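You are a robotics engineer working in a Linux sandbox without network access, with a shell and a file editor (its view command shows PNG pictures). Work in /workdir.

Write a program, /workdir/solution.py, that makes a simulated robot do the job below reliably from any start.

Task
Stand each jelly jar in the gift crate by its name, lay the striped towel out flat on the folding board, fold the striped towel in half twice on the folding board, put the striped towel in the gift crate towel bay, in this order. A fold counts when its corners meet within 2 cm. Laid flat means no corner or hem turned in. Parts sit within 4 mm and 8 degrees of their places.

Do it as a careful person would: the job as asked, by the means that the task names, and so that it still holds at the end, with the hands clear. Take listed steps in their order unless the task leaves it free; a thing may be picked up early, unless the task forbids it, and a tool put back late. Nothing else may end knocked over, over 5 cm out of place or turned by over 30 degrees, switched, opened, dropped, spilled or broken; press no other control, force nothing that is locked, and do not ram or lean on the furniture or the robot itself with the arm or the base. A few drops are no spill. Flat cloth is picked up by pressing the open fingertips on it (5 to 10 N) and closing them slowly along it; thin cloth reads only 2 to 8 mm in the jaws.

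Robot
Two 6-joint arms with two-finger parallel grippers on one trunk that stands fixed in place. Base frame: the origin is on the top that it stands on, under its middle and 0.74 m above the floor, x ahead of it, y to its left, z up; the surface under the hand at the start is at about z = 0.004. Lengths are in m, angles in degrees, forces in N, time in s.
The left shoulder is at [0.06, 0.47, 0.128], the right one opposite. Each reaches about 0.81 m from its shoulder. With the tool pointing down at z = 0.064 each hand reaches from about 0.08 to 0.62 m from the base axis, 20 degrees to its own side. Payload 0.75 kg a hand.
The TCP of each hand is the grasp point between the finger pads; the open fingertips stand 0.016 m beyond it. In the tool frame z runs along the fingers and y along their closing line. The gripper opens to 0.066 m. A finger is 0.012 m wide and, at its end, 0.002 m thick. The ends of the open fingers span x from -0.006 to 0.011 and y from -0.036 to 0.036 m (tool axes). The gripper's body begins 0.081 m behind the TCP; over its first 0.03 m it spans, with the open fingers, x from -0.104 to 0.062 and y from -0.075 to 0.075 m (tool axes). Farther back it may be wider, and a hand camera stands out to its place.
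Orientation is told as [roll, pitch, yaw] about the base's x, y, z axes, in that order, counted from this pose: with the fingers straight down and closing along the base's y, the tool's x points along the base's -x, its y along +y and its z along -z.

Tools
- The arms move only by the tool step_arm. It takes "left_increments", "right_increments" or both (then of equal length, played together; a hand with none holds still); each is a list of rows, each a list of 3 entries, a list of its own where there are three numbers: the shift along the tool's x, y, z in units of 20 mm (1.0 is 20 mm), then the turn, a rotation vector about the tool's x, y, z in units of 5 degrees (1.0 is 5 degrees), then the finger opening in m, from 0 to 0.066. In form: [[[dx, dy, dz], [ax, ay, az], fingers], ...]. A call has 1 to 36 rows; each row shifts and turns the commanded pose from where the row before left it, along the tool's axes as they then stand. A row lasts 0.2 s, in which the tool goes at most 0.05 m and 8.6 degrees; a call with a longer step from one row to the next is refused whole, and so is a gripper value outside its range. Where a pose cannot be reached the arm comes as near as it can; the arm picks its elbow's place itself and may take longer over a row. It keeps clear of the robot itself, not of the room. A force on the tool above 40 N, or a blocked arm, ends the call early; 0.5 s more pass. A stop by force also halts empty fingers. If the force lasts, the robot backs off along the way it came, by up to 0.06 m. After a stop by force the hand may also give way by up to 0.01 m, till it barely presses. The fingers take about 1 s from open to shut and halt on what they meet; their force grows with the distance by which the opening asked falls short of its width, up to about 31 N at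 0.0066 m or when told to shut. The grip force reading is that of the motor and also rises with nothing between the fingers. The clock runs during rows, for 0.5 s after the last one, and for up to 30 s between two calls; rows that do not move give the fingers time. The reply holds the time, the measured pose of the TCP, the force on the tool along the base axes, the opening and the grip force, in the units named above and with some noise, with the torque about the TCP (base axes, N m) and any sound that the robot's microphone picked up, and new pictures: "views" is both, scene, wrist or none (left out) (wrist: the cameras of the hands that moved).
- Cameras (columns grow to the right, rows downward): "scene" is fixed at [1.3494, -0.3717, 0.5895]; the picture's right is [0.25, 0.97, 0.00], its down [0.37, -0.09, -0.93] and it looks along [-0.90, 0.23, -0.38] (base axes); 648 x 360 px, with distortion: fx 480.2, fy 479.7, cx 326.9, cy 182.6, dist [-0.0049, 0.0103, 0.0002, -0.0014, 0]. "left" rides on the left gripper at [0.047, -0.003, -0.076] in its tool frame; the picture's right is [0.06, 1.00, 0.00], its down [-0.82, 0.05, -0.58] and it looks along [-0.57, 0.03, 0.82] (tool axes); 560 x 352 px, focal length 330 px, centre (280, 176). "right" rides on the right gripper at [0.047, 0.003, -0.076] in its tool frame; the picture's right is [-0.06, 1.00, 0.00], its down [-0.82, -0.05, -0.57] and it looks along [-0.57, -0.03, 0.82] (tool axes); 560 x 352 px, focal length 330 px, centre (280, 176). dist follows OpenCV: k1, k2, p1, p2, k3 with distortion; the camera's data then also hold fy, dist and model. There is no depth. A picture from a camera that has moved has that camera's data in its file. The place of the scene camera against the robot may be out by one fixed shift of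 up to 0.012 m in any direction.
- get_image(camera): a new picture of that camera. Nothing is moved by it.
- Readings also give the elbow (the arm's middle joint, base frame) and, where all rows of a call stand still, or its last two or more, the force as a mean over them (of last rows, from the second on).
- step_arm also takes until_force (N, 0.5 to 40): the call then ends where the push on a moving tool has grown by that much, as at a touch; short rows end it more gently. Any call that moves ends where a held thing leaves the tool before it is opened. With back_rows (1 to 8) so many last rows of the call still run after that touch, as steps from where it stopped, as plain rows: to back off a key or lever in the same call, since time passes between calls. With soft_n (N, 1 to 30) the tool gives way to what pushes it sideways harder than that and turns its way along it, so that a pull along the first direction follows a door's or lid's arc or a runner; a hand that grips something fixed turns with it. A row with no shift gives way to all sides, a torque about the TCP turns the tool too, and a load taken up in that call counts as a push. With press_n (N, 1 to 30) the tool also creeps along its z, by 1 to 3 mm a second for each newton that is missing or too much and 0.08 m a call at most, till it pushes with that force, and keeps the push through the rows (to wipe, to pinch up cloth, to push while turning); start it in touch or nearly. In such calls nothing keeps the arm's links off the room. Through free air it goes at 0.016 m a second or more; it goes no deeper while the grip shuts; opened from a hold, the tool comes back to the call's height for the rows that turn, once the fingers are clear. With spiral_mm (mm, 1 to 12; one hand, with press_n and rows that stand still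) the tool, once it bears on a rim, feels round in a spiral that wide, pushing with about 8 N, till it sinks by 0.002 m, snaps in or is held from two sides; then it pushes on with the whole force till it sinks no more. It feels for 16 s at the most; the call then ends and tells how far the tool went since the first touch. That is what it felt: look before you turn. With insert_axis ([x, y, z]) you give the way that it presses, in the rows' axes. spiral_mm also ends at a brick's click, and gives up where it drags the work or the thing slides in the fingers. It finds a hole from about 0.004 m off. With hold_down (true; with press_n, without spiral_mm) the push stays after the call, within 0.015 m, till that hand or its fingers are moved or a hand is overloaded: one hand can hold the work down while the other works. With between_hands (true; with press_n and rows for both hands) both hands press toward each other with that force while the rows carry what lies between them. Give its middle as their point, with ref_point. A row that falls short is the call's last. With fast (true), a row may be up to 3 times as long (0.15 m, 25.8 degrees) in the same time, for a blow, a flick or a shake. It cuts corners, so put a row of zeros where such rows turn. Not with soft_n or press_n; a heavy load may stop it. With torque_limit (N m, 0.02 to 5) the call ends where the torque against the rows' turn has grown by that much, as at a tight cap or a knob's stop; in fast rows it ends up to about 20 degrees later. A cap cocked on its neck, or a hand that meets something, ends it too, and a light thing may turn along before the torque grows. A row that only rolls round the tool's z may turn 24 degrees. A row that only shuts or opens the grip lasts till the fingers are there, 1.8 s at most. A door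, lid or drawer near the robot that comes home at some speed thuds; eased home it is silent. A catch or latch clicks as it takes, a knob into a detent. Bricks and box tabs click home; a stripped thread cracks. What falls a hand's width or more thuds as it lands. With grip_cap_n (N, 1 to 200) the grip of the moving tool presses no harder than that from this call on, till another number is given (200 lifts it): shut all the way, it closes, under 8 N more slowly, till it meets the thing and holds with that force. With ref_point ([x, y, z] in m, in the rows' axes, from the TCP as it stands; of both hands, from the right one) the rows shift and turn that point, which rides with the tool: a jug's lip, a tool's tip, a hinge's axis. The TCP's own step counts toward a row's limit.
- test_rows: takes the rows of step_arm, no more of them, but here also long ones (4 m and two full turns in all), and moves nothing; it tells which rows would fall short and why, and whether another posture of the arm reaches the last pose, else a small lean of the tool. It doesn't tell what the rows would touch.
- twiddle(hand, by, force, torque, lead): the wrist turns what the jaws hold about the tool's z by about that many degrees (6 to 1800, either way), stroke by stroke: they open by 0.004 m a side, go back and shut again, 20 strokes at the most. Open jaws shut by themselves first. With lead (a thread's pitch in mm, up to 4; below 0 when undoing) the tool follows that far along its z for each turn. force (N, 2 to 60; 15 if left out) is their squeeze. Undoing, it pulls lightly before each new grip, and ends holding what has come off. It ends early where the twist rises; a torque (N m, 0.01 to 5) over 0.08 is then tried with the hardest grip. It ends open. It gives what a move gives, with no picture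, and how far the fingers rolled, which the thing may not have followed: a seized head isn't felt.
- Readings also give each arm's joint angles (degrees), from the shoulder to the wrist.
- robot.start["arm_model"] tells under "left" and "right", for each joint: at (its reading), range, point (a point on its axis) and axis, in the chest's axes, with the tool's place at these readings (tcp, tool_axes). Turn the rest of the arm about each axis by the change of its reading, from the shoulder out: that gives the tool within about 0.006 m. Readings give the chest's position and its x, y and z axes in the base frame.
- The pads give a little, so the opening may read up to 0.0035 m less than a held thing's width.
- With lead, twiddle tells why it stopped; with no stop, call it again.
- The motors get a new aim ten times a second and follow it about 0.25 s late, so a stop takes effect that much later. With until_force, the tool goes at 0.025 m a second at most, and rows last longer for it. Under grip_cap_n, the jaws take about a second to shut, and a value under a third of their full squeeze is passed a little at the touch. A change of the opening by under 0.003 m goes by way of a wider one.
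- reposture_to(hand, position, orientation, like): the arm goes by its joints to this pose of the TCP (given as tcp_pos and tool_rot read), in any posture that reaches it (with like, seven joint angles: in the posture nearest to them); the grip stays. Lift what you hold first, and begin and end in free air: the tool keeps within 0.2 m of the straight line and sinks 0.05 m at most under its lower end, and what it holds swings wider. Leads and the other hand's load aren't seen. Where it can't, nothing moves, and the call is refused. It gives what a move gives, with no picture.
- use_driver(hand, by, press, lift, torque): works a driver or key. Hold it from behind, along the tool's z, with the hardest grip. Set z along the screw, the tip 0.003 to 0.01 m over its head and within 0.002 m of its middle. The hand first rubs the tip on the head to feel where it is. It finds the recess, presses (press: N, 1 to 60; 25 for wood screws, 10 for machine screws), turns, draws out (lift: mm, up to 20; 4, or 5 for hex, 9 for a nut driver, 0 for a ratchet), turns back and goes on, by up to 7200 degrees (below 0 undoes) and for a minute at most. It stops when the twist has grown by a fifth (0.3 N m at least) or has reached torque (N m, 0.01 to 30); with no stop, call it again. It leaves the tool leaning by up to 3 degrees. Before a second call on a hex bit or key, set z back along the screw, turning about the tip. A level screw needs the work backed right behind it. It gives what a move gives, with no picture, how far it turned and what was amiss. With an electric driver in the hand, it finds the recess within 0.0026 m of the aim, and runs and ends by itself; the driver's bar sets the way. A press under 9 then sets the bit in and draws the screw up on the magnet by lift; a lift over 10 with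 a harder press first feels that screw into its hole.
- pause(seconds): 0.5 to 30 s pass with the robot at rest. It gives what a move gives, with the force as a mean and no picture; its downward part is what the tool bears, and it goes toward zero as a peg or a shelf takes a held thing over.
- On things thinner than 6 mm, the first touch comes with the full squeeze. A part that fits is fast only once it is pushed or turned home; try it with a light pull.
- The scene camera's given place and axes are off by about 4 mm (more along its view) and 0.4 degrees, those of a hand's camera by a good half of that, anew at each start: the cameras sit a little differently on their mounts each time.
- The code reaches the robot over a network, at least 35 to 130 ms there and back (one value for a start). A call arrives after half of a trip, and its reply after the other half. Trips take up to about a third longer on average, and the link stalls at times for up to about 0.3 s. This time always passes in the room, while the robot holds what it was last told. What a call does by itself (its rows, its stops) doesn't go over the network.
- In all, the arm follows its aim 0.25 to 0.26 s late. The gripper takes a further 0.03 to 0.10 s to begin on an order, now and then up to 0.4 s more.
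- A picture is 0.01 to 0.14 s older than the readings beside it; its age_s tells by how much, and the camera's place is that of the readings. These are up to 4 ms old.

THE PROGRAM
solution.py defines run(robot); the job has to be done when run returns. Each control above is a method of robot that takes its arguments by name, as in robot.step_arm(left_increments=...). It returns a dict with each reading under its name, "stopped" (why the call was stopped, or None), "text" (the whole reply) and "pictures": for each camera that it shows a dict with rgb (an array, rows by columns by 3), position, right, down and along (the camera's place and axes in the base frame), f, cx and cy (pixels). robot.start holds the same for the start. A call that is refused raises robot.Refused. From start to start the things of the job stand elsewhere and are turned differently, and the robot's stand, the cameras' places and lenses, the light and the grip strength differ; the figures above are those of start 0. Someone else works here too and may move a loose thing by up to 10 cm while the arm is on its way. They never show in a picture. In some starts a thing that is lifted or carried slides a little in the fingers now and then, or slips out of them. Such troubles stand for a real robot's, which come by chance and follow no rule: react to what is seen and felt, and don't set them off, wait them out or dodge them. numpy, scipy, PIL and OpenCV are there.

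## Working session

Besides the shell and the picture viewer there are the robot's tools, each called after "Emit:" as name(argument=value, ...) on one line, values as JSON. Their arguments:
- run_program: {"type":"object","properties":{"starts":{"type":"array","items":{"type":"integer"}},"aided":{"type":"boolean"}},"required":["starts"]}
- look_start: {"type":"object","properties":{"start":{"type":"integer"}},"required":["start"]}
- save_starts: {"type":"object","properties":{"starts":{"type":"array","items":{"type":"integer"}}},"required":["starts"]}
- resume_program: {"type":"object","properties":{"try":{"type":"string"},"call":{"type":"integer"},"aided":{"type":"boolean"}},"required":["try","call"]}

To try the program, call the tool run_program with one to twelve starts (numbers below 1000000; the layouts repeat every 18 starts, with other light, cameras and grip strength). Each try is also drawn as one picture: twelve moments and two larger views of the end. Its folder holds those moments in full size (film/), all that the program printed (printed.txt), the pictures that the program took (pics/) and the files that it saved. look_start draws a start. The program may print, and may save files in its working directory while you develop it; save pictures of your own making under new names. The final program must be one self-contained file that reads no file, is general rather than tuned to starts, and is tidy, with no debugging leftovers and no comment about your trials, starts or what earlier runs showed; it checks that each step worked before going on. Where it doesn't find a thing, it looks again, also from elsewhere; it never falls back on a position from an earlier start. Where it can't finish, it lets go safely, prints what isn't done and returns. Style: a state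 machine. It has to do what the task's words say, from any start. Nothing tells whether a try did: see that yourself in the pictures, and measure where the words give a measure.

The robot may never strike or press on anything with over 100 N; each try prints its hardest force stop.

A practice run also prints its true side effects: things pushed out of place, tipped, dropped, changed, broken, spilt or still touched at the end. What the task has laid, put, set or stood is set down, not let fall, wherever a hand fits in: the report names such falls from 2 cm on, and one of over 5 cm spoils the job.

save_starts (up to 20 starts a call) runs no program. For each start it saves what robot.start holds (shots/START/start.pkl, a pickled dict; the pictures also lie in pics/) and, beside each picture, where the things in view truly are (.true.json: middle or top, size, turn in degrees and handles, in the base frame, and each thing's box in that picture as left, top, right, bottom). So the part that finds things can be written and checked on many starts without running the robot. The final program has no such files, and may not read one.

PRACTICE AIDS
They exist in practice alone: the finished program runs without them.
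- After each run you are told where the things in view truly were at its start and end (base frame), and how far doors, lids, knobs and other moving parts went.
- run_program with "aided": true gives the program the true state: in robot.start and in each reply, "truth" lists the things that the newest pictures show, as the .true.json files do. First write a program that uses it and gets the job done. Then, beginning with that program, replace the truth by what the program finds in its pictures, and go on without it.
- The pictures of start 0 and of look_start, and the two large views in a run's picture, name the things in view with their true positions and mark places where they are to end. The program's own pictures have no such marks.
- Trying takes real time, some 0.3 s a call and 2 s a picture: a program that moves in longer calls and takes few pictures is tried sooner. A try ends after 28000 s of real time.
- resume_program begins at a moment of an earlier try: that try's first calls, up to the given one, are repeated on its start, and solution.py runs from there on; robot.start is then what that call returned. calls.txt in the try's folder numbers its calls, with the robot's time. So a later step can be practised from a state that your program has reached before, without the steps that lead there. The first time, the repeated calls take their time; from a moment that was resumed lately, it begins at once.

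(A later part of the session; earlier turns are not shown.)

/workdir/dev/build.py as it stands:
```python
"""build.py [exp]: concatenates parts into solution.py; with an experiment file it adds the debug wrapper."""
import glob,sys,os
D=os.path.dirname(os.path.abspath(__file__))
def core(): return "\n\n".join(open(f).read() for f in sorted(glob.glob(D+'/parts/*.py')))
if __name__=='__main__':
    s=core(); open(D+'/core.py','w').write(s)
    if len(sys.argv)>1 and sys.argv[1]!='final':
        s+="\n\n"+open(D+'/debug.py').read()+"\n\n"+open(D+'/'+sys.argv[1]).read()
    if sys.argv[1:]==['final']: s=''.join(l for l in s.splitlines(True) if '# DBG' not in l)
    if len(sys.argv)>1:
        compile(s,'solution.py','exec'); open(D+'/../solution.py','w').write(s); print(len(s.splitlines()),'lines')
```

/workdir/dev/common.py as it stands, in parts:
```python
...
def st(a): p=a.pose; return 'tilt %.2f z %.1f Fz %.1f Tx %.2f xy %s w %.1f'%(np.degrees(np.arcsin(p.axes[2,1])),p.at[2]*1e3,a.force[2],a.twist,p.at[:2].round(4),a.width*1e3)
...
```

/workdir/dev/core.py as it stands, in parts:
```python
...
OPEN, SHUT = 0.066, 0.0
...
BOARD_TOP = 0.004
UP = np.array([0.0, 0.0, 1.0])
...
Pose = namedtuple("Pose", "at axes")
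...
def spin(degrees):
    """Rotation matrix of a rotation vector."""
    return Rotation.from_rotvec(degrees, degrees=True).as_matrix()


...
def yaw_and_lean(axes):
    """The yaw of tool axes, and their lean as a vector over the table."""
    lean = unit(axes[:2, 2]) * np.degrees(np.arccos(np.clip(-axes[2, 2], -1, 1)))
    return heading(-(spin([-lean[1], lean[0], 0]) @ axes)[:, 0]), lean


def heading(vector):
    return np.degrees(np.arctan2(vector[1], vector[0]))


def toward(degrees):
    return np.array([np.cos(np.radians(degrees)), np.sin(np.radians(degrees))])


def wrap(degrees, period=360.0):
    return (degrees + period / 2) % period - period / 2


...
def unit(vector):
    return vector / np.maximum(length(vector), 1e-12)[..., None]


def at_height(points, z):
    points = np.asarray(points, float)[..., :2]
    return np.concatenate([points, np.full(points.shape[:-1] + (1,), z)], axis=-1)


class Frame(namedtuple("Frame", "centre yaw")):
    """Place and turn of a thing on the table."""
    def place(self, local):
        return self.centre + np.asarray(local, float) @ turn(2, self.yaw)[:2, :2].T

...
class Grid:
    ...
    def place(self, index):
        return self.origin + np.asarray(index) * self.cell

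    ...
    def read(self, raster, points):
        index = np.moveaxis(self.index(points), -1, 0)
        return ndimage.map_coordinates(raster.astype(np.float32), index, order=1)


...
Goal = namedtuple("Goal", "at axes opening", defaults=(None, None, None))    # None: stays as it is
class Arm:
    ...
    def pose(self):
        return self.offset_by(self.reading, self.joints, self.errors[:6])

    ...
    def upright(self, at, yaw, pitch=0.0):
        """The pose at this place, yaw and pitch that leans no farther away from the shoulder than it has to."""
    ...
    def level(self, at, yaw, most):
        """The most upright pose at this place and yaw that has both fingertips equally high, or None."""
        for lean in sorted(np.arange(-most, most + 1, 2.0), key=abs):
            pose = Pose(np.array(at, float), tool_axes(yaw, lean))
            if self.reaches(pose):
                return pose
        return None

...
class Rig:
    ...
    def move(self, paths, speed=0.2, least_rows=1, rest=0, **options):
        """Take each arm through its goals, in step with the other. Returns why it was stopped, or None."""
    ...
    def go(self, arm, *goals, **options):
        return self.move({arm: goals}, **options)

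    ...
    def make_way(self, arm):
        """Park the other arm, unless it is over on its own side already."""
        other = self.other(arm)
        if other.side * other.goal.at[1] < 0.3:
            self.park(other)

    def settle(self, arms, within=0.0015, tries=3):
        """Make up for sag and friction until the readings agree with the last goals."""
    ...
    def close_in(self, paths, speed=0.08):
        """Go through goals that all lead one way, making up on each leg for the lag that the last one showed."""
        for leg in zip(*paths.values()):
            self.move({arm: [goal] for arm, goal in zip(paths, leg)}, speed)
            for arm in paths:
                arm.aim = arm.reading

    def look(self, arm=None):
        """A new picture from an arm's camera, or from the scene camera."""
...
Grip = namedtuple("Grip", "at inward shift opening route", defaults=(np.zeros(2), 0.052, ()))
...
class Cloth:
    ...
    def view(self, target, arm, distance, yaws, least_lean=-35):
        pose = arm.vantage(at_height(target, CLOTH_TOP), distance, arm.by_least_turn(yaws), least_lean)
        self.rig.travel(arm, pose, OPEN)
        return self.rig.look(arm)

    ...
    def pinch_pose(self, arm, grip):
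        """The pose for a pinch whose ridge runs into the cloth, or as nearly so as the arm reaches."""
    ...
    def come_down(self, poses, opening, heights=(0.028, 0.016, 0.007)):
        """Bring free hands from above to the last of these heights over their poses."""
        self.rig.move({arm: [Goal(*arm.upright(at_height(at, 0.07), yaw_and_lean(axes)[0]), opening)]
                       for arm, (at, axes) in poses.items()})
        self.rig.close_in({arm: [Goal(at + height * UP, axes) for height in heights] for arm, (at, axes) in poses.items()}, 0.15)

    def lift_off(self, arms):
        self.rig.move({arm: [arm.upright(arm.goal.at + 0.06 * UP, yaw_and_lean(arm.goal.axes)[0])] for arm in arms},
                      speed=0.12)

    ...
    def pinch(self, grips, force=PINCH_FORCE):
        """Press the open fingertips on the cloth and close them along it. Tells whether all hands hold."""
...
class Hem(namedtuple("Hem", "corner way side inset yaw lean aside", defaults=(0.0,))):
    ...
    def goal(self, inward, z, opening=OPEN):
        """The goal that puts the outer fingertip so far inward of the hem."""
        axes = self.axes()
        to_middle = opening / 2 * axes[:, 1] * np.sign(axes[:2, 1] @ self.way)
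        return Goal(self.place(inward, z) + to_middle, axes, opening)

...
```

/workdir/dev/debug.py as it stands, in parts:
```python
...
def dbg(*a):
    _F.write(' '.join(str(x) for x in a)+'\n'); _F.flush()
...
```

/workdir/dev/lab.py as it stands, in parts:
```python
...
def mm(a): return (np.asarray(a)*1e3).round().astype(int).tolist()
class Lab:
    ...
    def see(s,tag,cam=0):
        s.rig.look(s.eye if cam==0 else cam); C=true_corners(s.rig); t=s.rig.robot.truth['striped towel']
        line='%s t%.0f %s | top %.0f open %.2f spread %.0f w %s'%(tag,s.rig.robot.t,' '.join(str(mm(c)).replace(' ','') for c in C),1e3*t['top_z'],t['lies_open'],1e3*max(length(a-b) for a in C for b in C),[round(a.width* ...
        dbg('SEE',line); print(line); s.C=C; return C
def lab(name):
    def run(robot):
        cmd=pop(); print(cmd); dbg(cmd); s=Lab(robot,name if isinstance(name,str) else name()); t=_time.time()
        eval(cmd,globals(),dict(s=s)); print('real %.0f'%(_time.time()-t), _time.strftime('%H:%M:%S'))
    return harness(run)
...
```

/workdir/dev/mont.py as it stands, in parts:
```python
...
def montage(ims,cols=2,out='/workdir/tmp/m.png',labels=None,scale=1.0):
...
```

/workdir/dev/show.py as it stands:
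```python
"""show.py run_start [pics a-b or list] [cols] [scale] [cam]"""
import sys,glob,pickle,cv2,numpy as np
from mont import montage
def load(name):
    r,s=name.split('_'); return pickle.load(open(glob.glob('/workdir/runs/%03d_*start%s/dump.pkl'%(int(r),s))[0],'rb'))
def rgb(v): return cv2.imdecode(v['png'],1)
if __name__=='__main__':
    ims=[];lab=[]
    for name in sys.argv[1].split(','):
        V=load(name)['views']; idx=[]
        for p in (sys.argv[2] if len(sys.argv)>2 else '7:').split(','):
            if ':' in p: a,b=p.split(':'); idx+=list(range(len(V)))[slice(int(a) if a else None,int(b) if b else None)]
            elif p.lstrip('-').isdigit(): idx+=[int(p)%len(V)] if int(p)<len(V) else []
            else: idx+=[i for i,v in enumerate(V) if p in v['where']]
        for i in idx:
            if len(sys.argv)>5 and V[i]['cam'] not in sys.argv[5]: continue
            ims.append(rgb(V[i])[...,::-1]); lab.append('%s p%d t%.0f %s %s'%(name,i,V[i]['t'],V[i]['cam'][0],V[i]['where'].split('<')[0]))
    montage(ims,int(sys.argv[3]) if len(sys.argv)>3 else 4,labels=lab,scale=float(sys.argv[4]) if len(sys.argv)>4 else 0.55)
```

View /workdir/tmp/m.png

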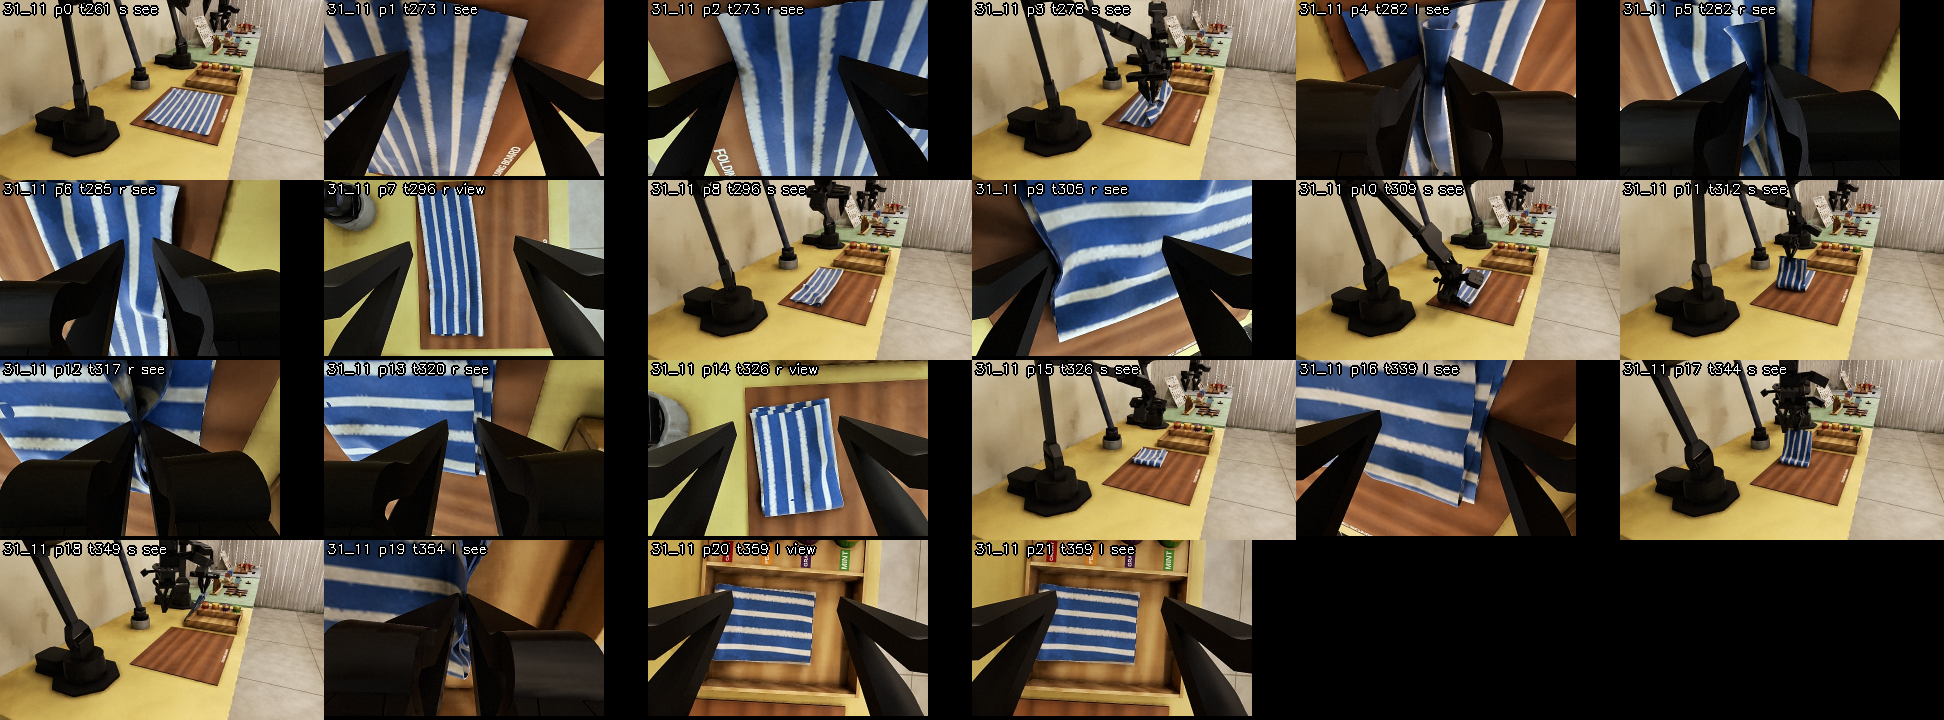

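```bash
cd /workdir/runs; for r in 022_*; do echo "== $r $(grep VARIANT $r/dbg.txt)"; grep -E "^(STATE fold_len|WIDTHS|UP|DOWN|LOOSE|RESULT|STATE fold_ac)" $r/dbg.txt | awk '/STATE fold_len/{f=1;next} /STATE fold_ac/{f=0} f' | sed -E 's/, /,/g; s/ 0-3.*top/ top/; s/c0.*//' | tr '\n' '|' | sed 's/WIDTHS/\nW/g' | cut -c1-260; echo; done
```

```text
== 022_start0 VARIANT 1 0.028 4

W [0.002,0.002] 0-1 [192,19,0] 3-2 [197,17,-4] top 36 |UP 0-1 [-14,19,23] 3-2 [6,21,-27] top 159 |DOWN 0-1 [21,22,4] 3-2 [-19,18,-3] top 38 |LOOSE 0-1 [21,21,6] 3-2 [-19,18,-4] top 24 |RESULT [0.127 0.354] 0-1 [23,21,6] 3-2 [-19,18,-4] top 22 |

== 022_start11 VARIANT -1 0.052 None

W [0.0017,0.002] 0-1 [-212,8,0] 3-2 [-201,6,-8] top 44 |UP 0-1 [-9,10,1] 3-2 [-11,12,-4] top 154 |DOWN 0-1 [-7,11,3] 3-2 [-1,10,-5] top 26 |LOOSE 0-1 [-7,11,3] 3-2 [-1,9,-5] top 19 |RESULT [0.127 0.354] 0-1 [-6,9,2] 3-2 [0,9,-5] top 17 |

== 022_start12 VARIANT 1 0.028 4

W [0.0018,0.0022] 0-1 [-217,13,2] 3-2 [-216,6,0] top 30 |UP 0-1 [2,15,-1] 3-2 [0,1,-2] top 153 |DOWN 0-1 [-23,17,3] 3-2 [-10,5,-7] top 30 |LOOSE 0-1 [-23,18,3] 3-2 [-11,3,-3] top 22 |RESULT [0.127 0.354] 0-1 [-20,18,4] 3-2 [-9,2,-2] top 22 |

== 022_start15 VARIANT -1 0.052 4

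W [0.0022,0.0094] 0-1 [197,-11,0] 3-2 [220,-9,4] top 32 |UP 0-1 [1,-9,19] 3-2 [16,-4,1] top 158 |DOWN 0-1 [-17,-3,-3] 3-2 [4,-8,7] top 33 |LOOSE 0-1 [-18,-3,-3] 3-2 [4,-8,8] top 22 |RESULT [0.127 0.354] 0-1 [-23,-4,2] 3-2 [5,-9,7] top 21 |

== 022_start17 VARIANT -1 0.028 None

== 022_start2 VARIANT 1 0.052 None

W [0.002,0.002] 0-1 [-218,2,-10] 3-2 [-200,10,5] top 33 |UP 0-1 [-24,11,-2] 3-2 [-17,4,-2] top 160 |DOWN 0-1 [-30,21,0] 3-2 [-29,5,0] top 35 |LOOSE 0-1 [-29,21,0] 3-2 [-28,6,0] top 34 |RESULT [0.127 0.354] 0-1 [-30,19,0] 3-2 [-31,6,0] top 33 |

== 022_start3 VARIANT -1 0.052 4

W [0.002,0.002] 0-1 [-219,2,-12] 3-2 [-220,1,1] top 33 |UP 0-1 [-16,3,3] 3-2 [-17,5,-3] top 157 |DOWN 0-1 [-3,3,-12] 3-2 [-18,18,-2] top 29 |LOOSE 0-1 [-4,3,-11] 3-2 [-18,17,-2] top 17 |RESULT [0.127 0.354] 0-1 [-4,3,-11] 3-2 [-18,17,-2] top 16 |

== 022_start5 VARIANT -1 0.028 None

W [0.003,0.0023] 0-1 [196,-4,2] 3-2 [185,-5,-7] top 59 |UP 0-1 [9,-2,26] 3-2 [41,-1,17] top 160 |DOWN 0-1 [-19,-2,4] 3-2 [-13,4,6] top 37 |LOOSE 0-1 [-19,-2,4] 3-2 [-14,3,6] top 24 |RESULT [0.127 0.354] 0-1 [-19,-1,4] 3-2 [-17,3,9] top 23 |

== 022_start6 VARIANT 1 0.052 4

W [0.0022,0.0022] 0-1 [-218,4,-2] 3-2 [-187,14,10] top 37 |UP 0-1 [-17,4,0] 3-2 [-22,19,14] top 155 |DOWN 0-1 [-6,4,5] 3-2 [-5,18,7] top 29 |LOOSE 0-1 [-6,3,5] 3-2 [-6,16,6] top 28 |RESULT [0.127 0.354] 0-1 [-6,3,5] 3-2 [-2,14,8] top 20 |

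== 022_start7 VARIANT -1 0.052 None

W [0.0021,0.0026] 0-1 [189,-5,-2] 3-2 [216,-4,2] top 32 |UP 0-1 [5,-9,10] 3-2 [12,-9,-4] top 152 |DOWN 0-1 [-13,-12,-11] 3-2 [8,-8,-1] top 31 |LOOSE 0-1 [-14,-12,-11] 3-2 [8,-9,-1] top 21 |RESULT [0.127 0.354] 0-1 [-14,-11,-11] 3-2 [7,-9,-1] top 21 |

== 022_start8 VARIANT 1 0.028 None

W [0.0018,0.0022] 0-1 [213,1,-3] 3-2 [220,-1,-6] top 34 |UP 0-1 [18,-6,-2] 3-2 [19,-3,-1] top 156 |DOWN 0-1 [3,-2,-13] 3-2 [16,-3,-4] top 33 |LOOSE 0-1 [3,-2,-12] 3-2 [16,-4,-5] top 23 |RESULT [0.127 0.354] 0-1 [2,-2,-12] 3-2 [16,-3,-4] top 21 |

== 022_start9 VARIANT -1 0.028 4

W [0.002,0.0022] 0-1 [215,-2,4] 3-2 [219,2,0] top 33 |UP 0-1 [8,-9,3] 3-2 [0,-5,2] top 155 |DOWN 0-1 [-1,-5,8] 3-2 [3,-7,0] top 33 |LOOSE 0-1 [-1,-5,7] 3-2 [3,-7,1] top 19 |RESULT [0.127 0.354] 0-1 [0,-4,7] 3-2 [1,-7,0] top 15 |
```

```bash
cd /workdir/dev; grep -n "def TB" -A12 x6.py; cat > x11.py <<'EOF'
exec(open('/workdir/dev/lab.py').read())
class TB:
    def __init__(s,C):
        C=C[:,:2]; c=C.mean(0); al=C[0]-C[3]+C[1]-C[2]; al=unit(al*np.sign(al[1])); s.along=al; s.across=toward(heading(al)-90); s.frame=Frame(c,heading(s.across))
def mid(s,d,opening=0.044,force=10,span=0.125,iron=False):
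    rig,cloth=s.rig,s.cloth; arms=rig.arms; box=TB(s.see('start',None)); way=box.across
    s.near=[int(i) for i in sorted(np.argsort(s.C[:,0])[:2],key=lambda i:-s.C[i,1])]; s.far=[int(i) for i in sorted(np.argsort(s.C[:,0])[2:],key=lambda i:-s.C[i,1])]
    depth=(0.254-opening)/2+d; end=np.array([0.325,box.frame.centre[1]])
    steps=[(depth+0.04,depth+0.03),(depth+0.02,depth-0.005),(0.75*depth+0.005,0.72*depth),(0.04,0.035),(0.015,0.018),(0,0.014)]
    routes={a:[at_height(end+a.side*(span-0.002)*box.along-b*way,z) for b,z in steps] for a in arms}
    ok=cloth.pinch({a:Grip(box.frame.place([-d,a.side*span]),-a.side*box.along,opening=opening,route=routes[a]) for a in arms},force)
    rig.look(s.L); s.see('pinched',s.R)
    rig.move({a:[Goal(at_height(a.goal.at,0.8*depth)),Goal(routes[a][0])] for a in arms},speed=0.1); rig.settle(arms,0.003,1); s.see('up',None)
    rig.move({a:[Goal(p) for p in routes[a][1:]] for a in arms},speed=0.1); rig.settle(arms,0.003,1); s.see('down',None)
    rig.move({a:[Goal(a.goal.at+at_height(0.014*way,0),None,0.032)] for a in arms},least_rows=3,rest=2)
    rig.move({a:[Goal(a.goal.at+0.05*UP+at_height(0.005*way,0))] for a in arms},speed=0.1)
    over(s,'laid')
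def over(s,tag):
    rig=s.rig; rig.make_way(s.R); s.cloth.view(s.C[:,:2].mean(0)+[0.05,0],s.R,0.4,(90,-90)); s.see(tag,s.R); mis(s)
def mis(s): print('   mismatch',[mm(s.C[t]-s.C[l]) for t,l in zip(s.near,s.far)])
def trim(s,force=6,inner=0.022,inset=0.03,tilt=1.5,anchor=0.005,sideways=True,arms=None):
    rig=s.rig; arms=arms or rig.arms; C=s.C[:,:2]; along=unit(C[s.far[0]]-C[s.far[1]]); way=toward(heading(along)-90); P={}
    for a,t,l in zip(rig.arms,s.near,s.far):
        e=C[t]-C[l]; go=e-anchor*way
        if a not in arms or go@way<0.004: continue
        u=unit(go) if sideways else way; u=toward(heading(way)+np.clip(wrap(heading(u)-heading(way)),-25,25))
        out=C[l]+anchor*way-a.side*inset*along; stroke=min((go@way)/(u@way),0.062-inner); o=stroke+inner
        p=a.level(at_height(out+o/2*u,BOARD_TOP),heading(u)-90*a.side,30); x,y=tilt*u
        P[a]=(Pose(p.at,spin([y,-x,0])@p.axes),o,u,stroke)
    if not P: return
    rig.move({a:[Goal(*a.upright(at_height(p.at,0.07),yaw_and_lean(p.axes)[0]),o)] for a,(p,o,u,k) in P.items()})
    rig.close_in({a:[Goal(p.at+h*UP,p.axes) for h in(0.028,0.016,0.008)] for a,(p,o,u,k) in P.items()},0.15)
    rig.move({a:[Goal()] for a in P},least_rows=5,press_n=force); [dbg('PRESSED',st(a),mm(a.pose.at-P[a][0].at)) for a in P]
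    [rig.look(a) for a in P]
    rig.move({a:[Goal(a.goal.at-at_height(k/2*u,0),None,o-k)] for a,(p,o,u,k) in P.items()},least_rows=8,rest=2,press_n=force); [dbg('STROKED',st(a)) for a in P]
    [rig.look(a) for a in P]; s.see('stroked',None); mis(s)
    s.cloth.lift_off(list(P)); over(s,'trimmed')
run=lab('22_11')
EOF
echo "mid(s,0.015),trim(s),trim(s)" > queue.txt; python build.py x11.py
```

```text
1965 lines
```

Emit:
resume_program(try="022_start11", call=196, aided=true)

```text
start 11: the program ran to its end; ended at 333 s after 52 calls; force stops 0; side effects: none; picture: runs/054_start11/film.png
truly, at the start (base frame, m): cherry jelly jar middle [0.015, 0.235, 0.032], turned 152.0 degrees; peach jelly jar middle [0.153, 0.11, 0.032], turned -51.0 degrees; grape jelly jar middle [0.081, 0.314, 0.032], turned 58.0 degrees; mint jelly jar middle [0.139, 0.228, 0.032], turned 98.0 degrees; striped towel middle [0.398, -0.468, 0.018], its own corners [[0.317, -0.56, 0.001], [0.326, -0.5, 0.001], [0.388, -0.358, 0.004], [0.419, -0.487, 0.025]], 28% lying open; folding board top [0.31, -0.145, 0.004], turned 90.0 degrees; gift crate towel bay top [0.345, 0.192, 0.006], turned 90.0 degrees; gift crate middle [0.345, 0.24, 0.021], turned 90.0 degrees
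truly, at the end (base frame, m): cherry jelly jar middle [0.254, 0.353, 0.038], turned -146.0 degrees; peach jelly jar middle [0.315, 0.355, 0.038], turned -14.0 degrees; grape jelly jar middle [0.377, 0.355, 0.038], turned 111.0 degrees; mint jelly jar middle [0.439, 0.353, 0.038], turned 130.0 degrees; striped towel middle [0.277, -0.132, 0.008], its own corners [[0.195, 0.028, 0.009], [0.177, 0.016, 0.008], [0.256, -0.321, 0.005], [0.236, -0.298, 0.005]], 51% lying open; folding board top [0.31, -0.145, 0.004], turned 90.0 degrees; gift crate middle [0.345, 0.24, 0.021], turned 90.0 degrees
mid(s,0.015),trim(s),trim(s)
start t261 [166,39,5] [422,41,5] [431,-314,9] [180,-310,5] | top 14 open 0.99 spread 441 w []
pinched t280 [189,42,5] [408,29,5] [400,-321,10] [198,-310,5] | top 37 open 0.83 spread 420 w [2.0, 2.0]
up t283 [161,39,55] [175,22,21] [190,-328,45] [171,-268,44] | top 166 open 0.15 spread 368 w [2.0, 2.0]
down t287 [226,41,5] [196,20,7] [261,-330,5] [240,-308,5] | top 30 open 0.47 spread 373 w [2.0, 2.0]
laid t299 [226,41,5] [196,20,7] [262,-330,5] [241,-308,5] | top 31 open 0.50 spread 373 w []
   mismatch [[30, 21, -2], [-21, 22, 0]]
stroked t310 [208,23,5] [195,9,16] [259,-326,5] [238,-303,5] | top 32 open 0.50 spread 353 w []
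   mismatch [[13, 14, -11], [-21, 23, 0]]
trimmed t316 [203,31,8] [185,18,10] [259,-326,5] [239,-303,5] | top 31 open 0.51 spread 361 w []
   mismatch [[18, 13, -2], [-20, 23, 0]]
stroked t327 [194,21,8] [180,13,11] [256,-321,5] [236,-298,5] | top 29 open 0.49 spread 348 w []
   mismatch [[14, 8, -3], [-20, 23, 0]]
trimmed t333 [195,28,9] [177,16,8] [256,-321,5] [236,-298,5] | top 29 open 0.51 spread 354 w []
   mismatch [[18, 12, 1], [-20, 23, 0]]
real 175 18:46:27
```

```bash
cd /workdir/dev; grep -E "PRESSED|STROKED" ../runs/054*/dbg.txt | cut -c1-200; python show.py 54_11 '1:' 4 0.8
```

```text
PRESSED tilt -0.10 z 4.9 Fz 10.0 Tx -0.02 xy [ 0.2811 -0.0139] w 43.9 tilt -0.12 z 4.1 Fz 10.5 Tx -0.11 xy [ 0.2903 -0.2608] w 43.9 [ 0.0004 -0.0024] [0.0014 0.0006]
PRESSED tilt 1.29 z 5.8 Fz 11.9 Tx 0.32 xy [0.228  0.0055] w 52.7 [0, -1, 2]
STROKED tilt 1.78 z 5.5 Fz 10.6 Tx 0.16 xy [ 0.2203 -0.0011] w 23.5
PRESSED tilt 1.22 z 5.6 Fz 12.6 Tx -0.05 xy [ 0.211  -0.0008] w 39.1 [-1, -2, 2]
STROKED tilt 1.22 z 5.8 Fz 8.0 Tx -0.08 xy [ 0.2092 -0.0031] w 22.1
```

View /workdir/tmp/m.png

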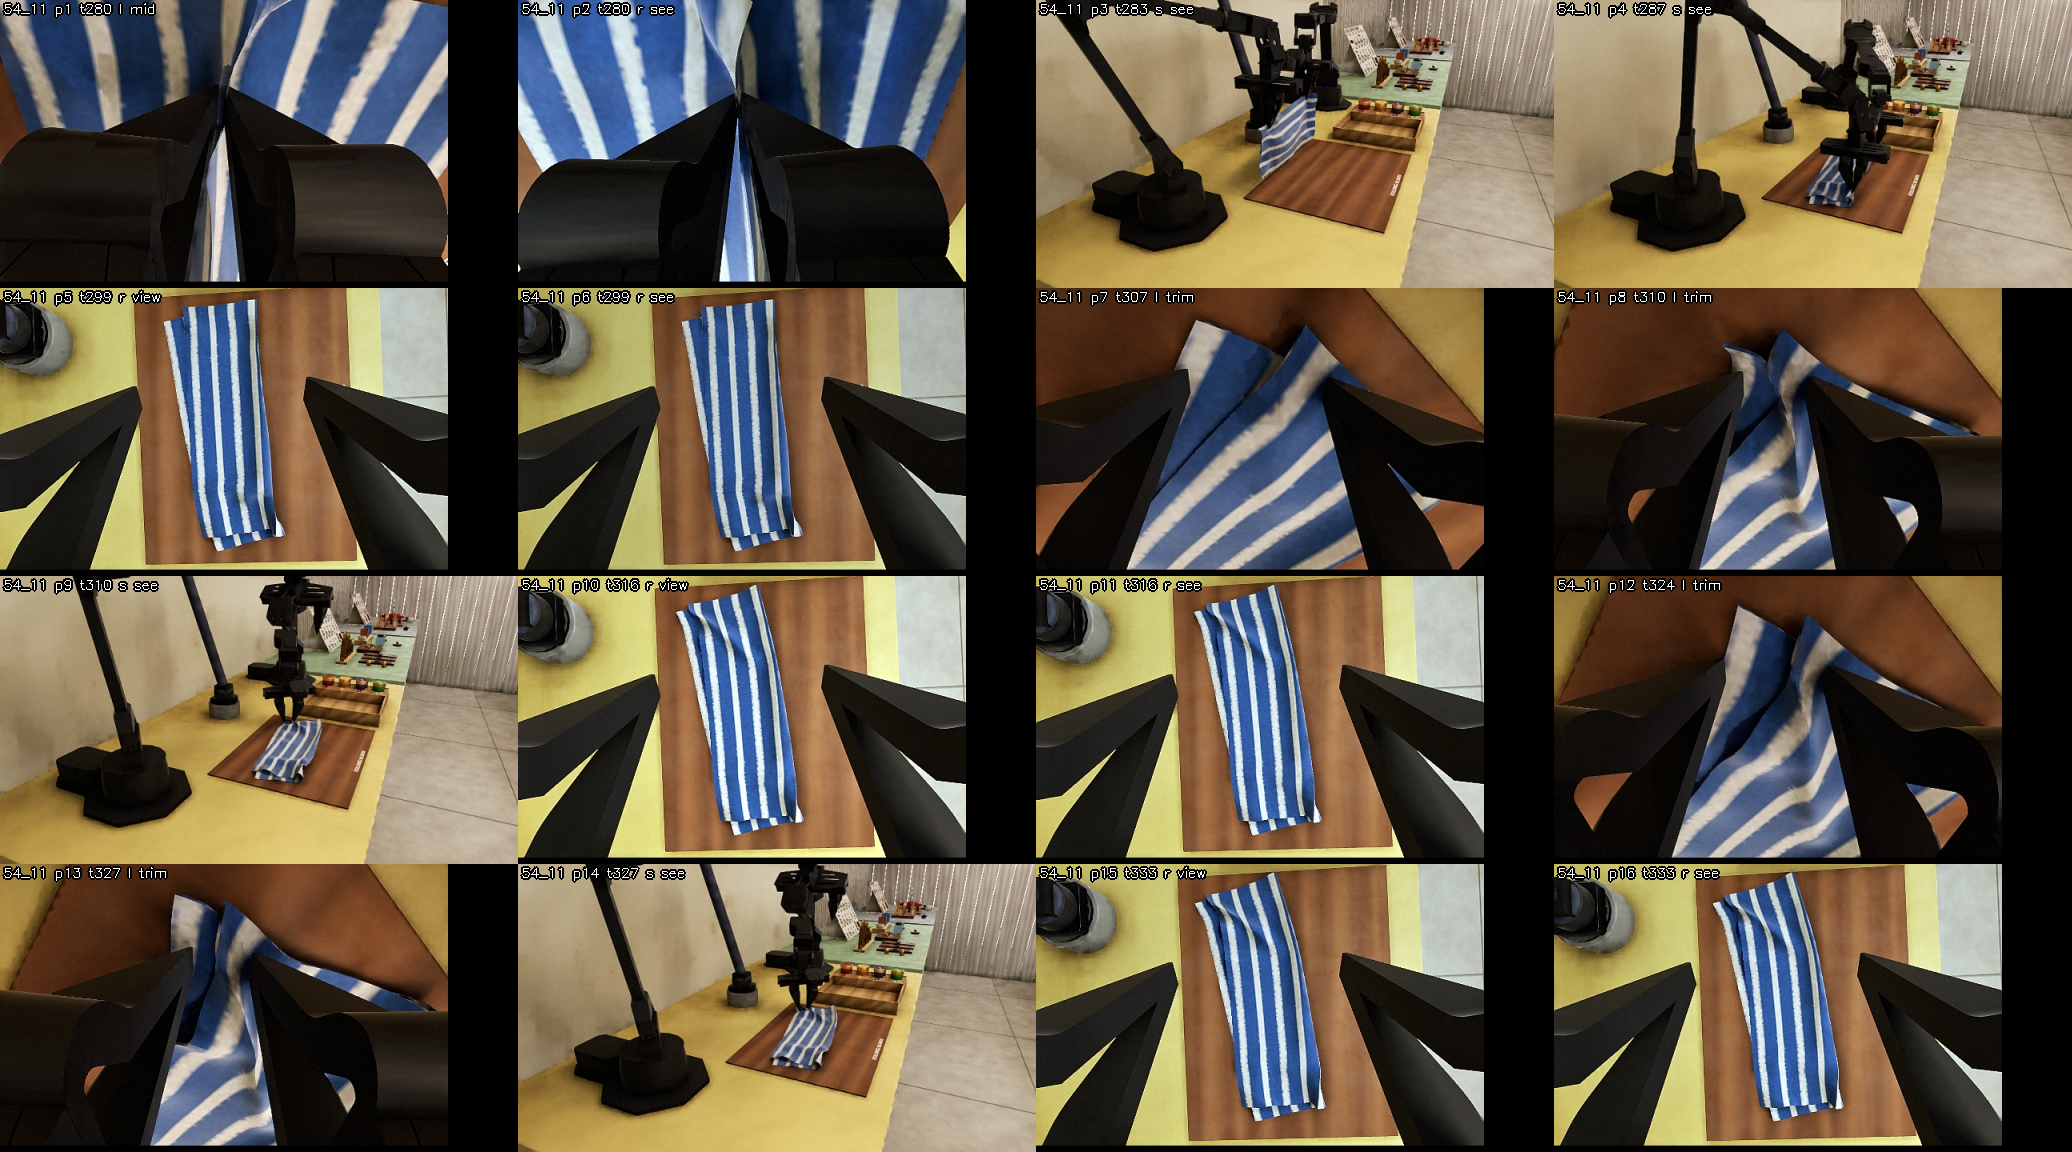

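```bash
cd /workdir/dev; cat > t1.py <<'EOF'
from show import *
H={0:(23,-27),11:(1,-4),12:(-1,-2),15:(19,1),2:(-2,-2),3:(3,-3),5:(26,17),6:(0,14),7:(10,-4),8:(-2,-1),9:(3,2)}
ims=[];lab=[]
for s in H:
    V=load('22_%d'%s)['views']; vs=[v for v in V if v['where'].startswith('fold_lengthwise') and v['cam']!='scene'][:2]
    for v in vs:
        C=np.array(v['truth']['striped towel']['own_corners']) if v['truth'].get('striped towel') else None
        at=v['poses'][v['cam']][0]; c=C[np.argsort(abs(C[:,1]-at[1]))[:2]]; c=c[np.argsort(c[:,0])]
        ims.append(rgb(v)[...,::-1]); lab.append('%d %s H%s near %d far %d'%(s,v['cam'][0],H[s],1e3*(at[0]-c[0,0]),1e3*(c[1,0]-at[0])))
montage(ims,4,labels=lab,scale=0.8)
EOF
python t1.py; cd ../runs; for r in 022_*; do grep -A40 "STATE fold_len" $r/dbg.txt | grep PRESSED | head -1 | sed -E "s/^/$r /; s/xy \[[^]]*\]//g" | cut -c1-200; done
```

```text
022_start0 PRESSED tilt -0.45 z 3.8 Fz 15.8 Tx 0.09  w 55.8 tilt 0.68 z 3.0 Fz 16.0 Tx 0.26  w 55.4 [ 0.0012 -0.0045] [0.0013 0.0023]
022_start11 PRESSED tilt -0.34 z 5.7 Fz 14.7 Tx -0.28  w 56.4 tilt 0.14 z 4.1 Fz 14.3 Tx -0.01  w 55.8 [ 0.0031 -0.0075] [0.0021 0.0023]
022_start12 PRESSED tilt -0.19 z 5.9 Fz 13.9 Tx -0.31  w 56.2 tilt -0.12 z 4.2 Fz 16.4 Tx -0.36  w 55.8 [ 0.001  -0.0038] [0.0008 0.0018]
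022_start15 PRESSED tilt 0.11 z 4.6 Fz 14.3 Tx 0.05  w 56.2 tilt 0.16 z 3.2 Fz 12.4 Tx 0.10  w 59.0 [ 0.0029 -0.0051] [0.001  0.0025]
022_start2 PRESSED tilt -0.51 z 6.1 Fz 15.6 Tx -0.44  w 55.8 tilt 0.37 z 3.3 Fz 15.6 Tx 0.51  w 55.4 [ 0.0018 -0.011 ] [0.0012 0.0012]
022_start3 PRESSED tilt -0.38 z 3.4 Fz 14.0 Tx -0.24  w 56.0 tilt 0.12 z 3.1 Fz 15.2 Tx -0.05  w 56.0 [ 0.0023 -0.004 ] [0.0018 0.0026]
022_start5 PRESSED tilt 0.16 z 7.3 Fz 14.1 Tx 0.27  w 55.9 tilt 0.75 z 3.9 Fz 14.7 Tx 0.56  w 58.1 [ 0.0057 -0.0116] [0.0022 0.0014]
022_start6 PRESSED tilt -0.10 z 6.0 Fz 17.5 Tx 0.11  w 55.4 tilt 0.32 z 5.3 Fz 14.5 Tx 0.42  w 56.2 [ 0.0006 -0.0029] [0.0016 0.0021]
022_start7 PRESSED tilt -0.03 z 5.6 Fz 15.1 Tx 0.01  w 55.9 tilt 0.18 z 5.0 Fz 16.6 Tx -0.05  w 56.2 [ 0.0028 -0.0045] [0.0019 0.0037]
022_start8 PRESSED tilt -0.42 z 3.5 Fz 13.2 Tx -0.48  w 56.3 tilt 0.50 z 4.4 Fz 15.9 Tx 0.46  w 54.8 [ 0.001  -0.0047] [-0.0001  0.0019]
022_start9 PRESSED tilt 0.16 z 4.7 Fz 15.8 Tx 0.24  w 56.3 tilt 0.36 z 5.2 Fz 13.6 Tx 0.05  w 55.7 [ 0.     -0.0031] [0.001  0.0009]
```

View /workdir/tmp/m.png

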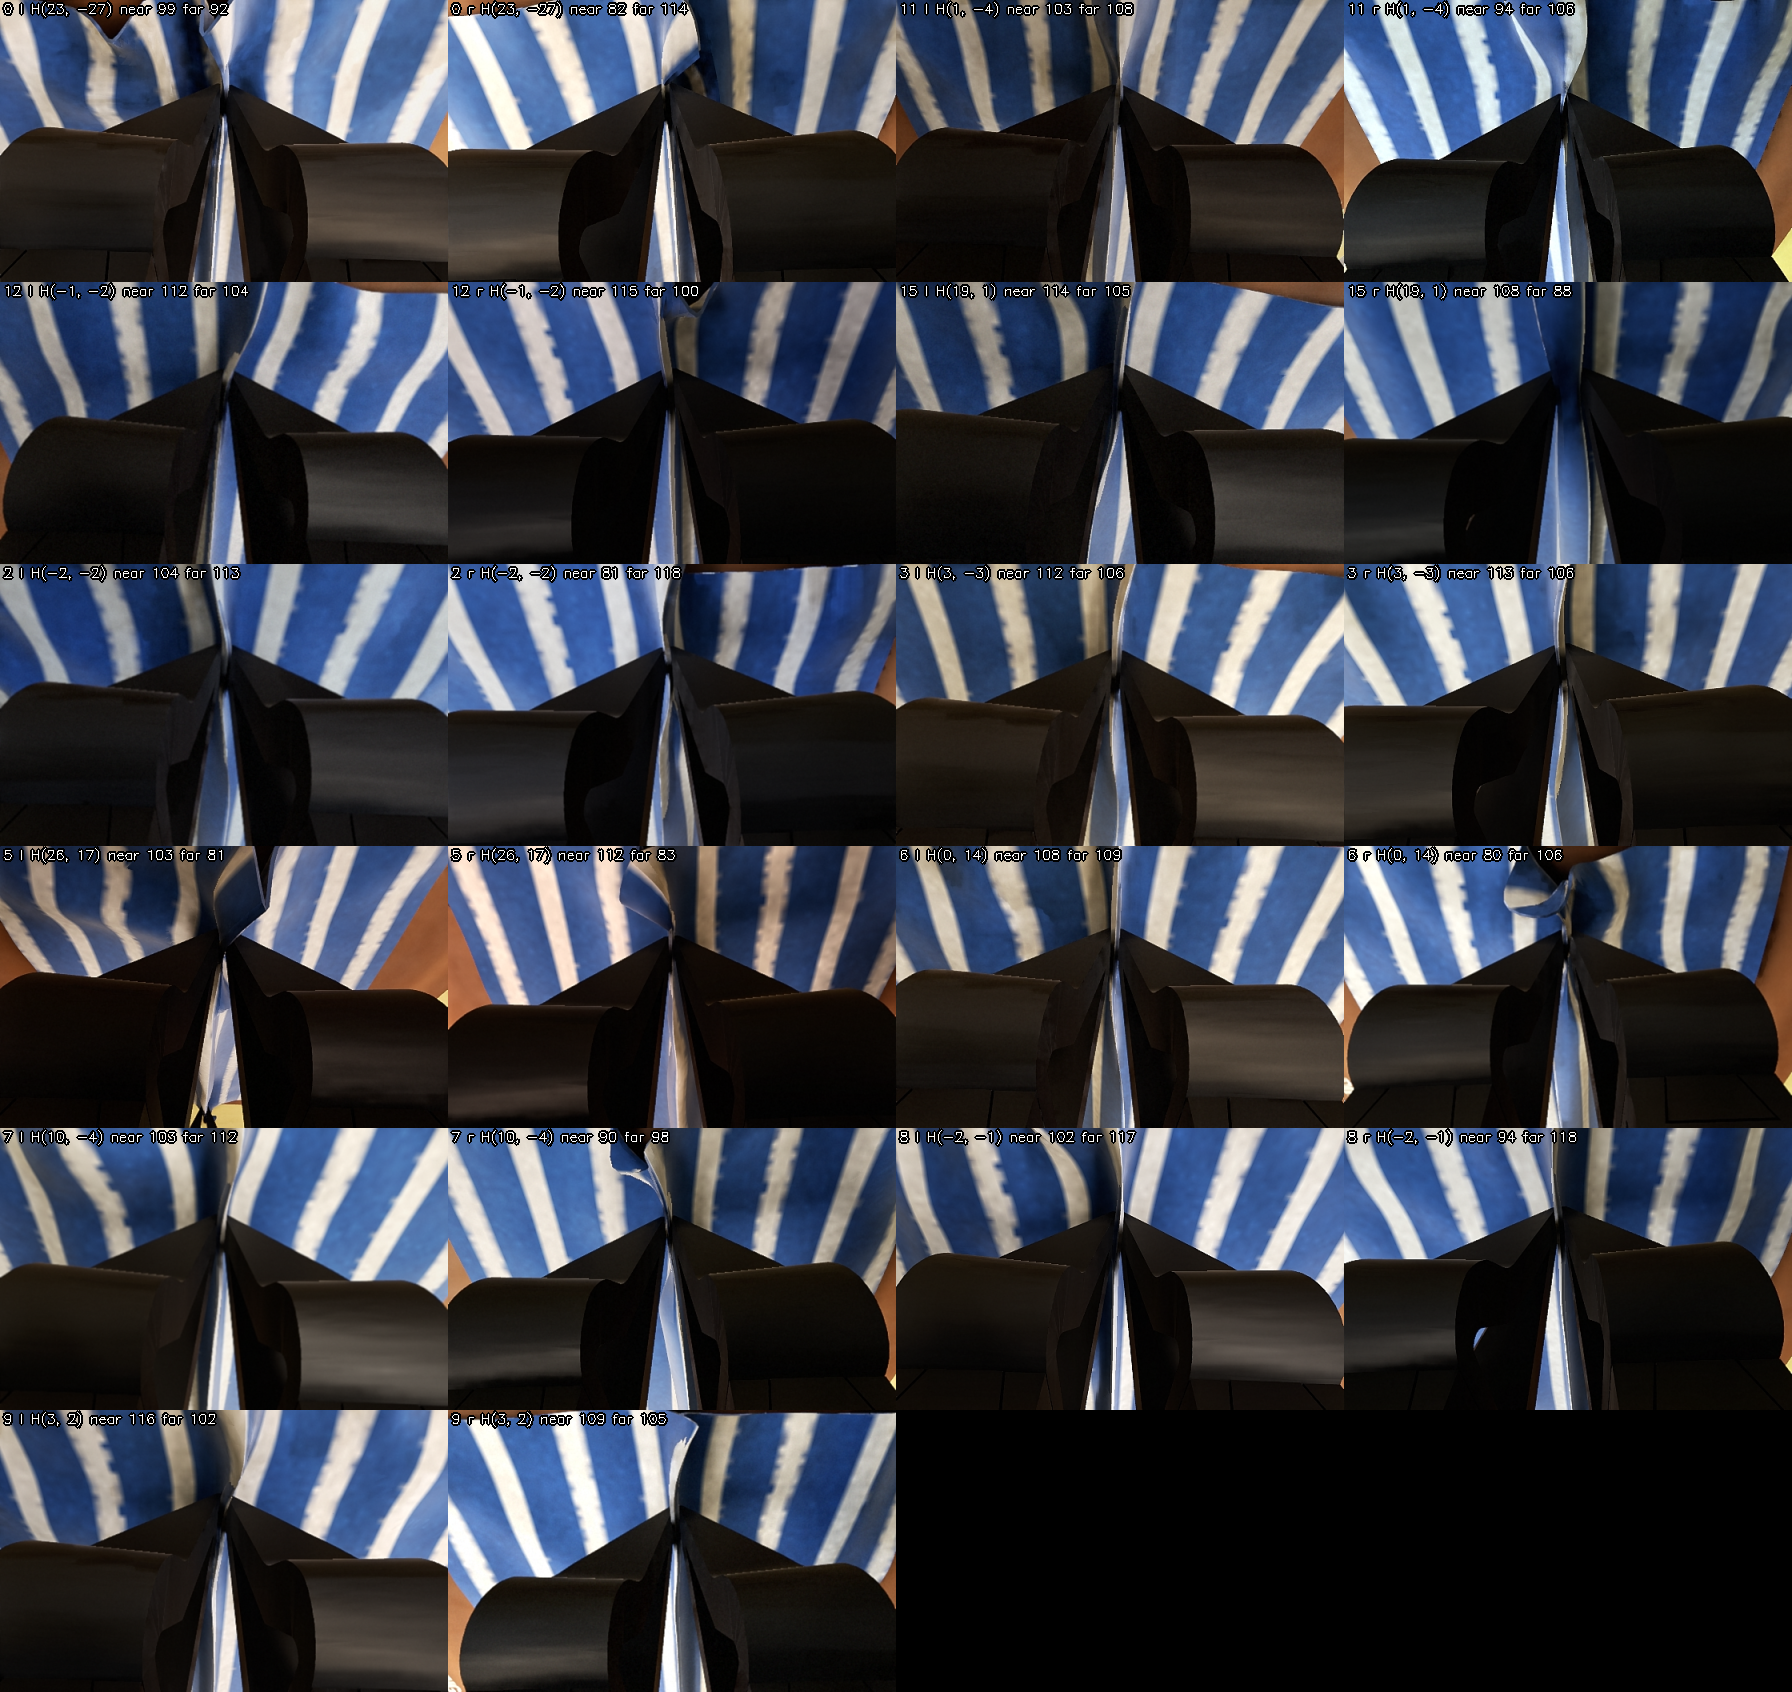

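```bash
cd /workdir/dev; cat >> x11.py <<'EOF'
def probe(s,L):
    rig,cloth=s.rig,s.cloth; arms=rig.arms
    for opening,force,d,span in L:
        box=TB(s.see('start %s'%((opening,force,d,span),),None))
        grips={a:Grip(box.frame.place([-d,a.side*span]),-a.side*box.along,opening=opening) for a in arms}
        poses={a:cloth.pinch_pose(a,g) for a,g in grips.items()}
        cloth.come_down(poses,opening); rig.move({a:[Goal()] for a in arms},least_rows=5,press_n=force)
        print('  ',[mm(a.pose.at-poses[a].at) for a in arms],[round(a.twist,2) for a in arms])
        rig.move({a:[Goal(opening=SHUT)] for a in arms},least_rows=7,rest=2,press_n=force)
        rig.look(s.L); s.see('  shut',s.R)
        rig.move({a:[Goal(opening=opening+0.012)] for a in arms},least_rows=7,rest=1,press_n=force*0.6)
        cloth.lift_off(arms)
    s.see('end',None)
EOF
echo "probe(s,[(0.026,10,0,0.13),(0.034,10,0,0.1),(0.042,10,0,0.15),(0.034,10,0.006,0.125),(0.034,10,-0.009,0.085)])" > queue.txt; python build.py x11.py
```

```text
1978 lines
```

Emit:
resume_program(try="022_start11", call=196, aided=true)

```text
start 11: the program ran to its end; ended at 342 s after 56 calls; force stops 3, the hardest at 44 N; side effects: none; picture: runs/055_start11/film.png
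truly, at the start (base frame, m): cherry jelly jar middle [0.015, 0.235, 0.032], turned 152.0 degrees; peach jelly jar middle [0.153, 0.11, 0.032], turned -51.0 degrees; grape jelly jar middle [0.081, 0.314, 0.032], turned 58.0 degrees; mint jelly jar middle [0.139, 0.228, 0.032], turned 98.0 degrees; striped towel middle [0.398, -0.468, 0.018], its own corners [[0.317, -0.56, 0.001], [0.326, -0.5, 0.001], [0.388, -0.358, 0.004], [0.419, -0.487, 0.025]], 28% lying open; folding board top [0.31, -0.145, 0.004], turned 90.0 degrees; gift crate towel bay top [0.345, 0.192, 0.006], turned 90.0 degrees; gift crate middle [0.345, 0.24, 0.021], turned 90.0 degrees
truly, at the end (base frame, m): peach jelly jar middle [0.315, 0.355, 0.038], turned -14.0 degrees; grape jelly jar middle [0.377, 0.355, 0.038], turned 111.0 degrees; mint jelly jar middle [0.439, 0.353, 0.038], turned 130.0 degrees; striped towel middle [0.282, -0.131, 0.006], its own corners [[0.179, 0.06, 0.005], [0.423, 0.023, 0.005], [0.38, -0.325, 0.011], [0.145, -0.284, 0.002]], 95% lying open; folding board top [0.31, -0.145, 0.004], turned 90.0 degrees; gift crate middle [0.345, 0.24, 0.021], turned 90.0 degrees
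probe(s,[(0.026,10,0,0.13),(0.034,10,0,0.1),(0.042,10,0,0.15),(0.034,10,0.006,0.125),(0.034,10,-0.009,0.085)])
start (0.026, 10, 0, 0.13) t261 [166,39,5] [422,41,5] [431,-314,9] [180,-310,5] | top 14 open 0.99 spread 441 w []
   [[0, -1, 1], [2, 2, 0]] [np.float64(0.18), np.float64(-0.4)]
  shut t275 [175,40,5] [422,41,5] [439,-311,9] [200,-315,5] | top 18 open 0.96 spread 439 w [3.7, 3.4]
start (0.034, 10, 0, 0.1) t278 [164,33,5] [417,40,5] [432,-314,10] [186,-312,5] | top 15 open 0.98 spread 438 w []
   [[11, 9, 1], [8, -17, 6]] [np.float64(-0.04), np.float64(0.12)]
  shut t287 [191,46,5] [400,43,5] [437,-309,9] [185,-308,5] | top 45 open 0.92 spread 432 w [2.0, 0.0]
start (0.042, 10, 0, 0.15) t290 [173,46,5] [422,29,5] [407,-323,10] [160,-302,5] | top 14 open 0.98 spread 437 w []
   [[1, -2, 1], [3, 2, 0]] [np.float64(0.5), np.float64(-0.28)]
  shut t300 [196,48,5] [391,27,5] [376,-328,7] [192,-308,5] | top 26 open 0.79 spread 417 w [2.4, 2.4]
start (0.034, 10, 0.006, 0.125) t306 [172,48,5] [421,22,5] [393,-328,10] [156,-299,5] | top 16 open 0.96 spread 436 w []
   [[2, -2, 1], [1, 1, 0]] [np.float64(0.55), np.float64(-0.29)]
  shut t320 [191,51,5] [405,27,5] [381,-327,10] [172,-302,5] | top 32 open 0.86 spread 423 w [3.4, 3.1]
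start (0.034, 10, -0.009, 0.085) t324 [171,54,5] [421,24,5] [393,-324,11] [148,-294,4] | top 15 open 0.98 spread 438 w []
   [[38, 25, 1], [22, -27, 11]] [np.float64(0.37), np.float64(-0.09)]
  shut t338 [195,63,5] [404,30,5] [395,-323,9] [148,-285,4] | top 31 open 0.93 spread 435 w [2.7, 0.0]
end t342 [179,60,5] [423,23,5] [380,-325,11] [145,-284,2] | top 21 open 0.95 spread 434 w []
real 244 18:53:09
```

```bash
cd /workdir/dev; python show.py 55_11 '0:' 4 0.8 lr,left,right
```

```text
(no output)
```

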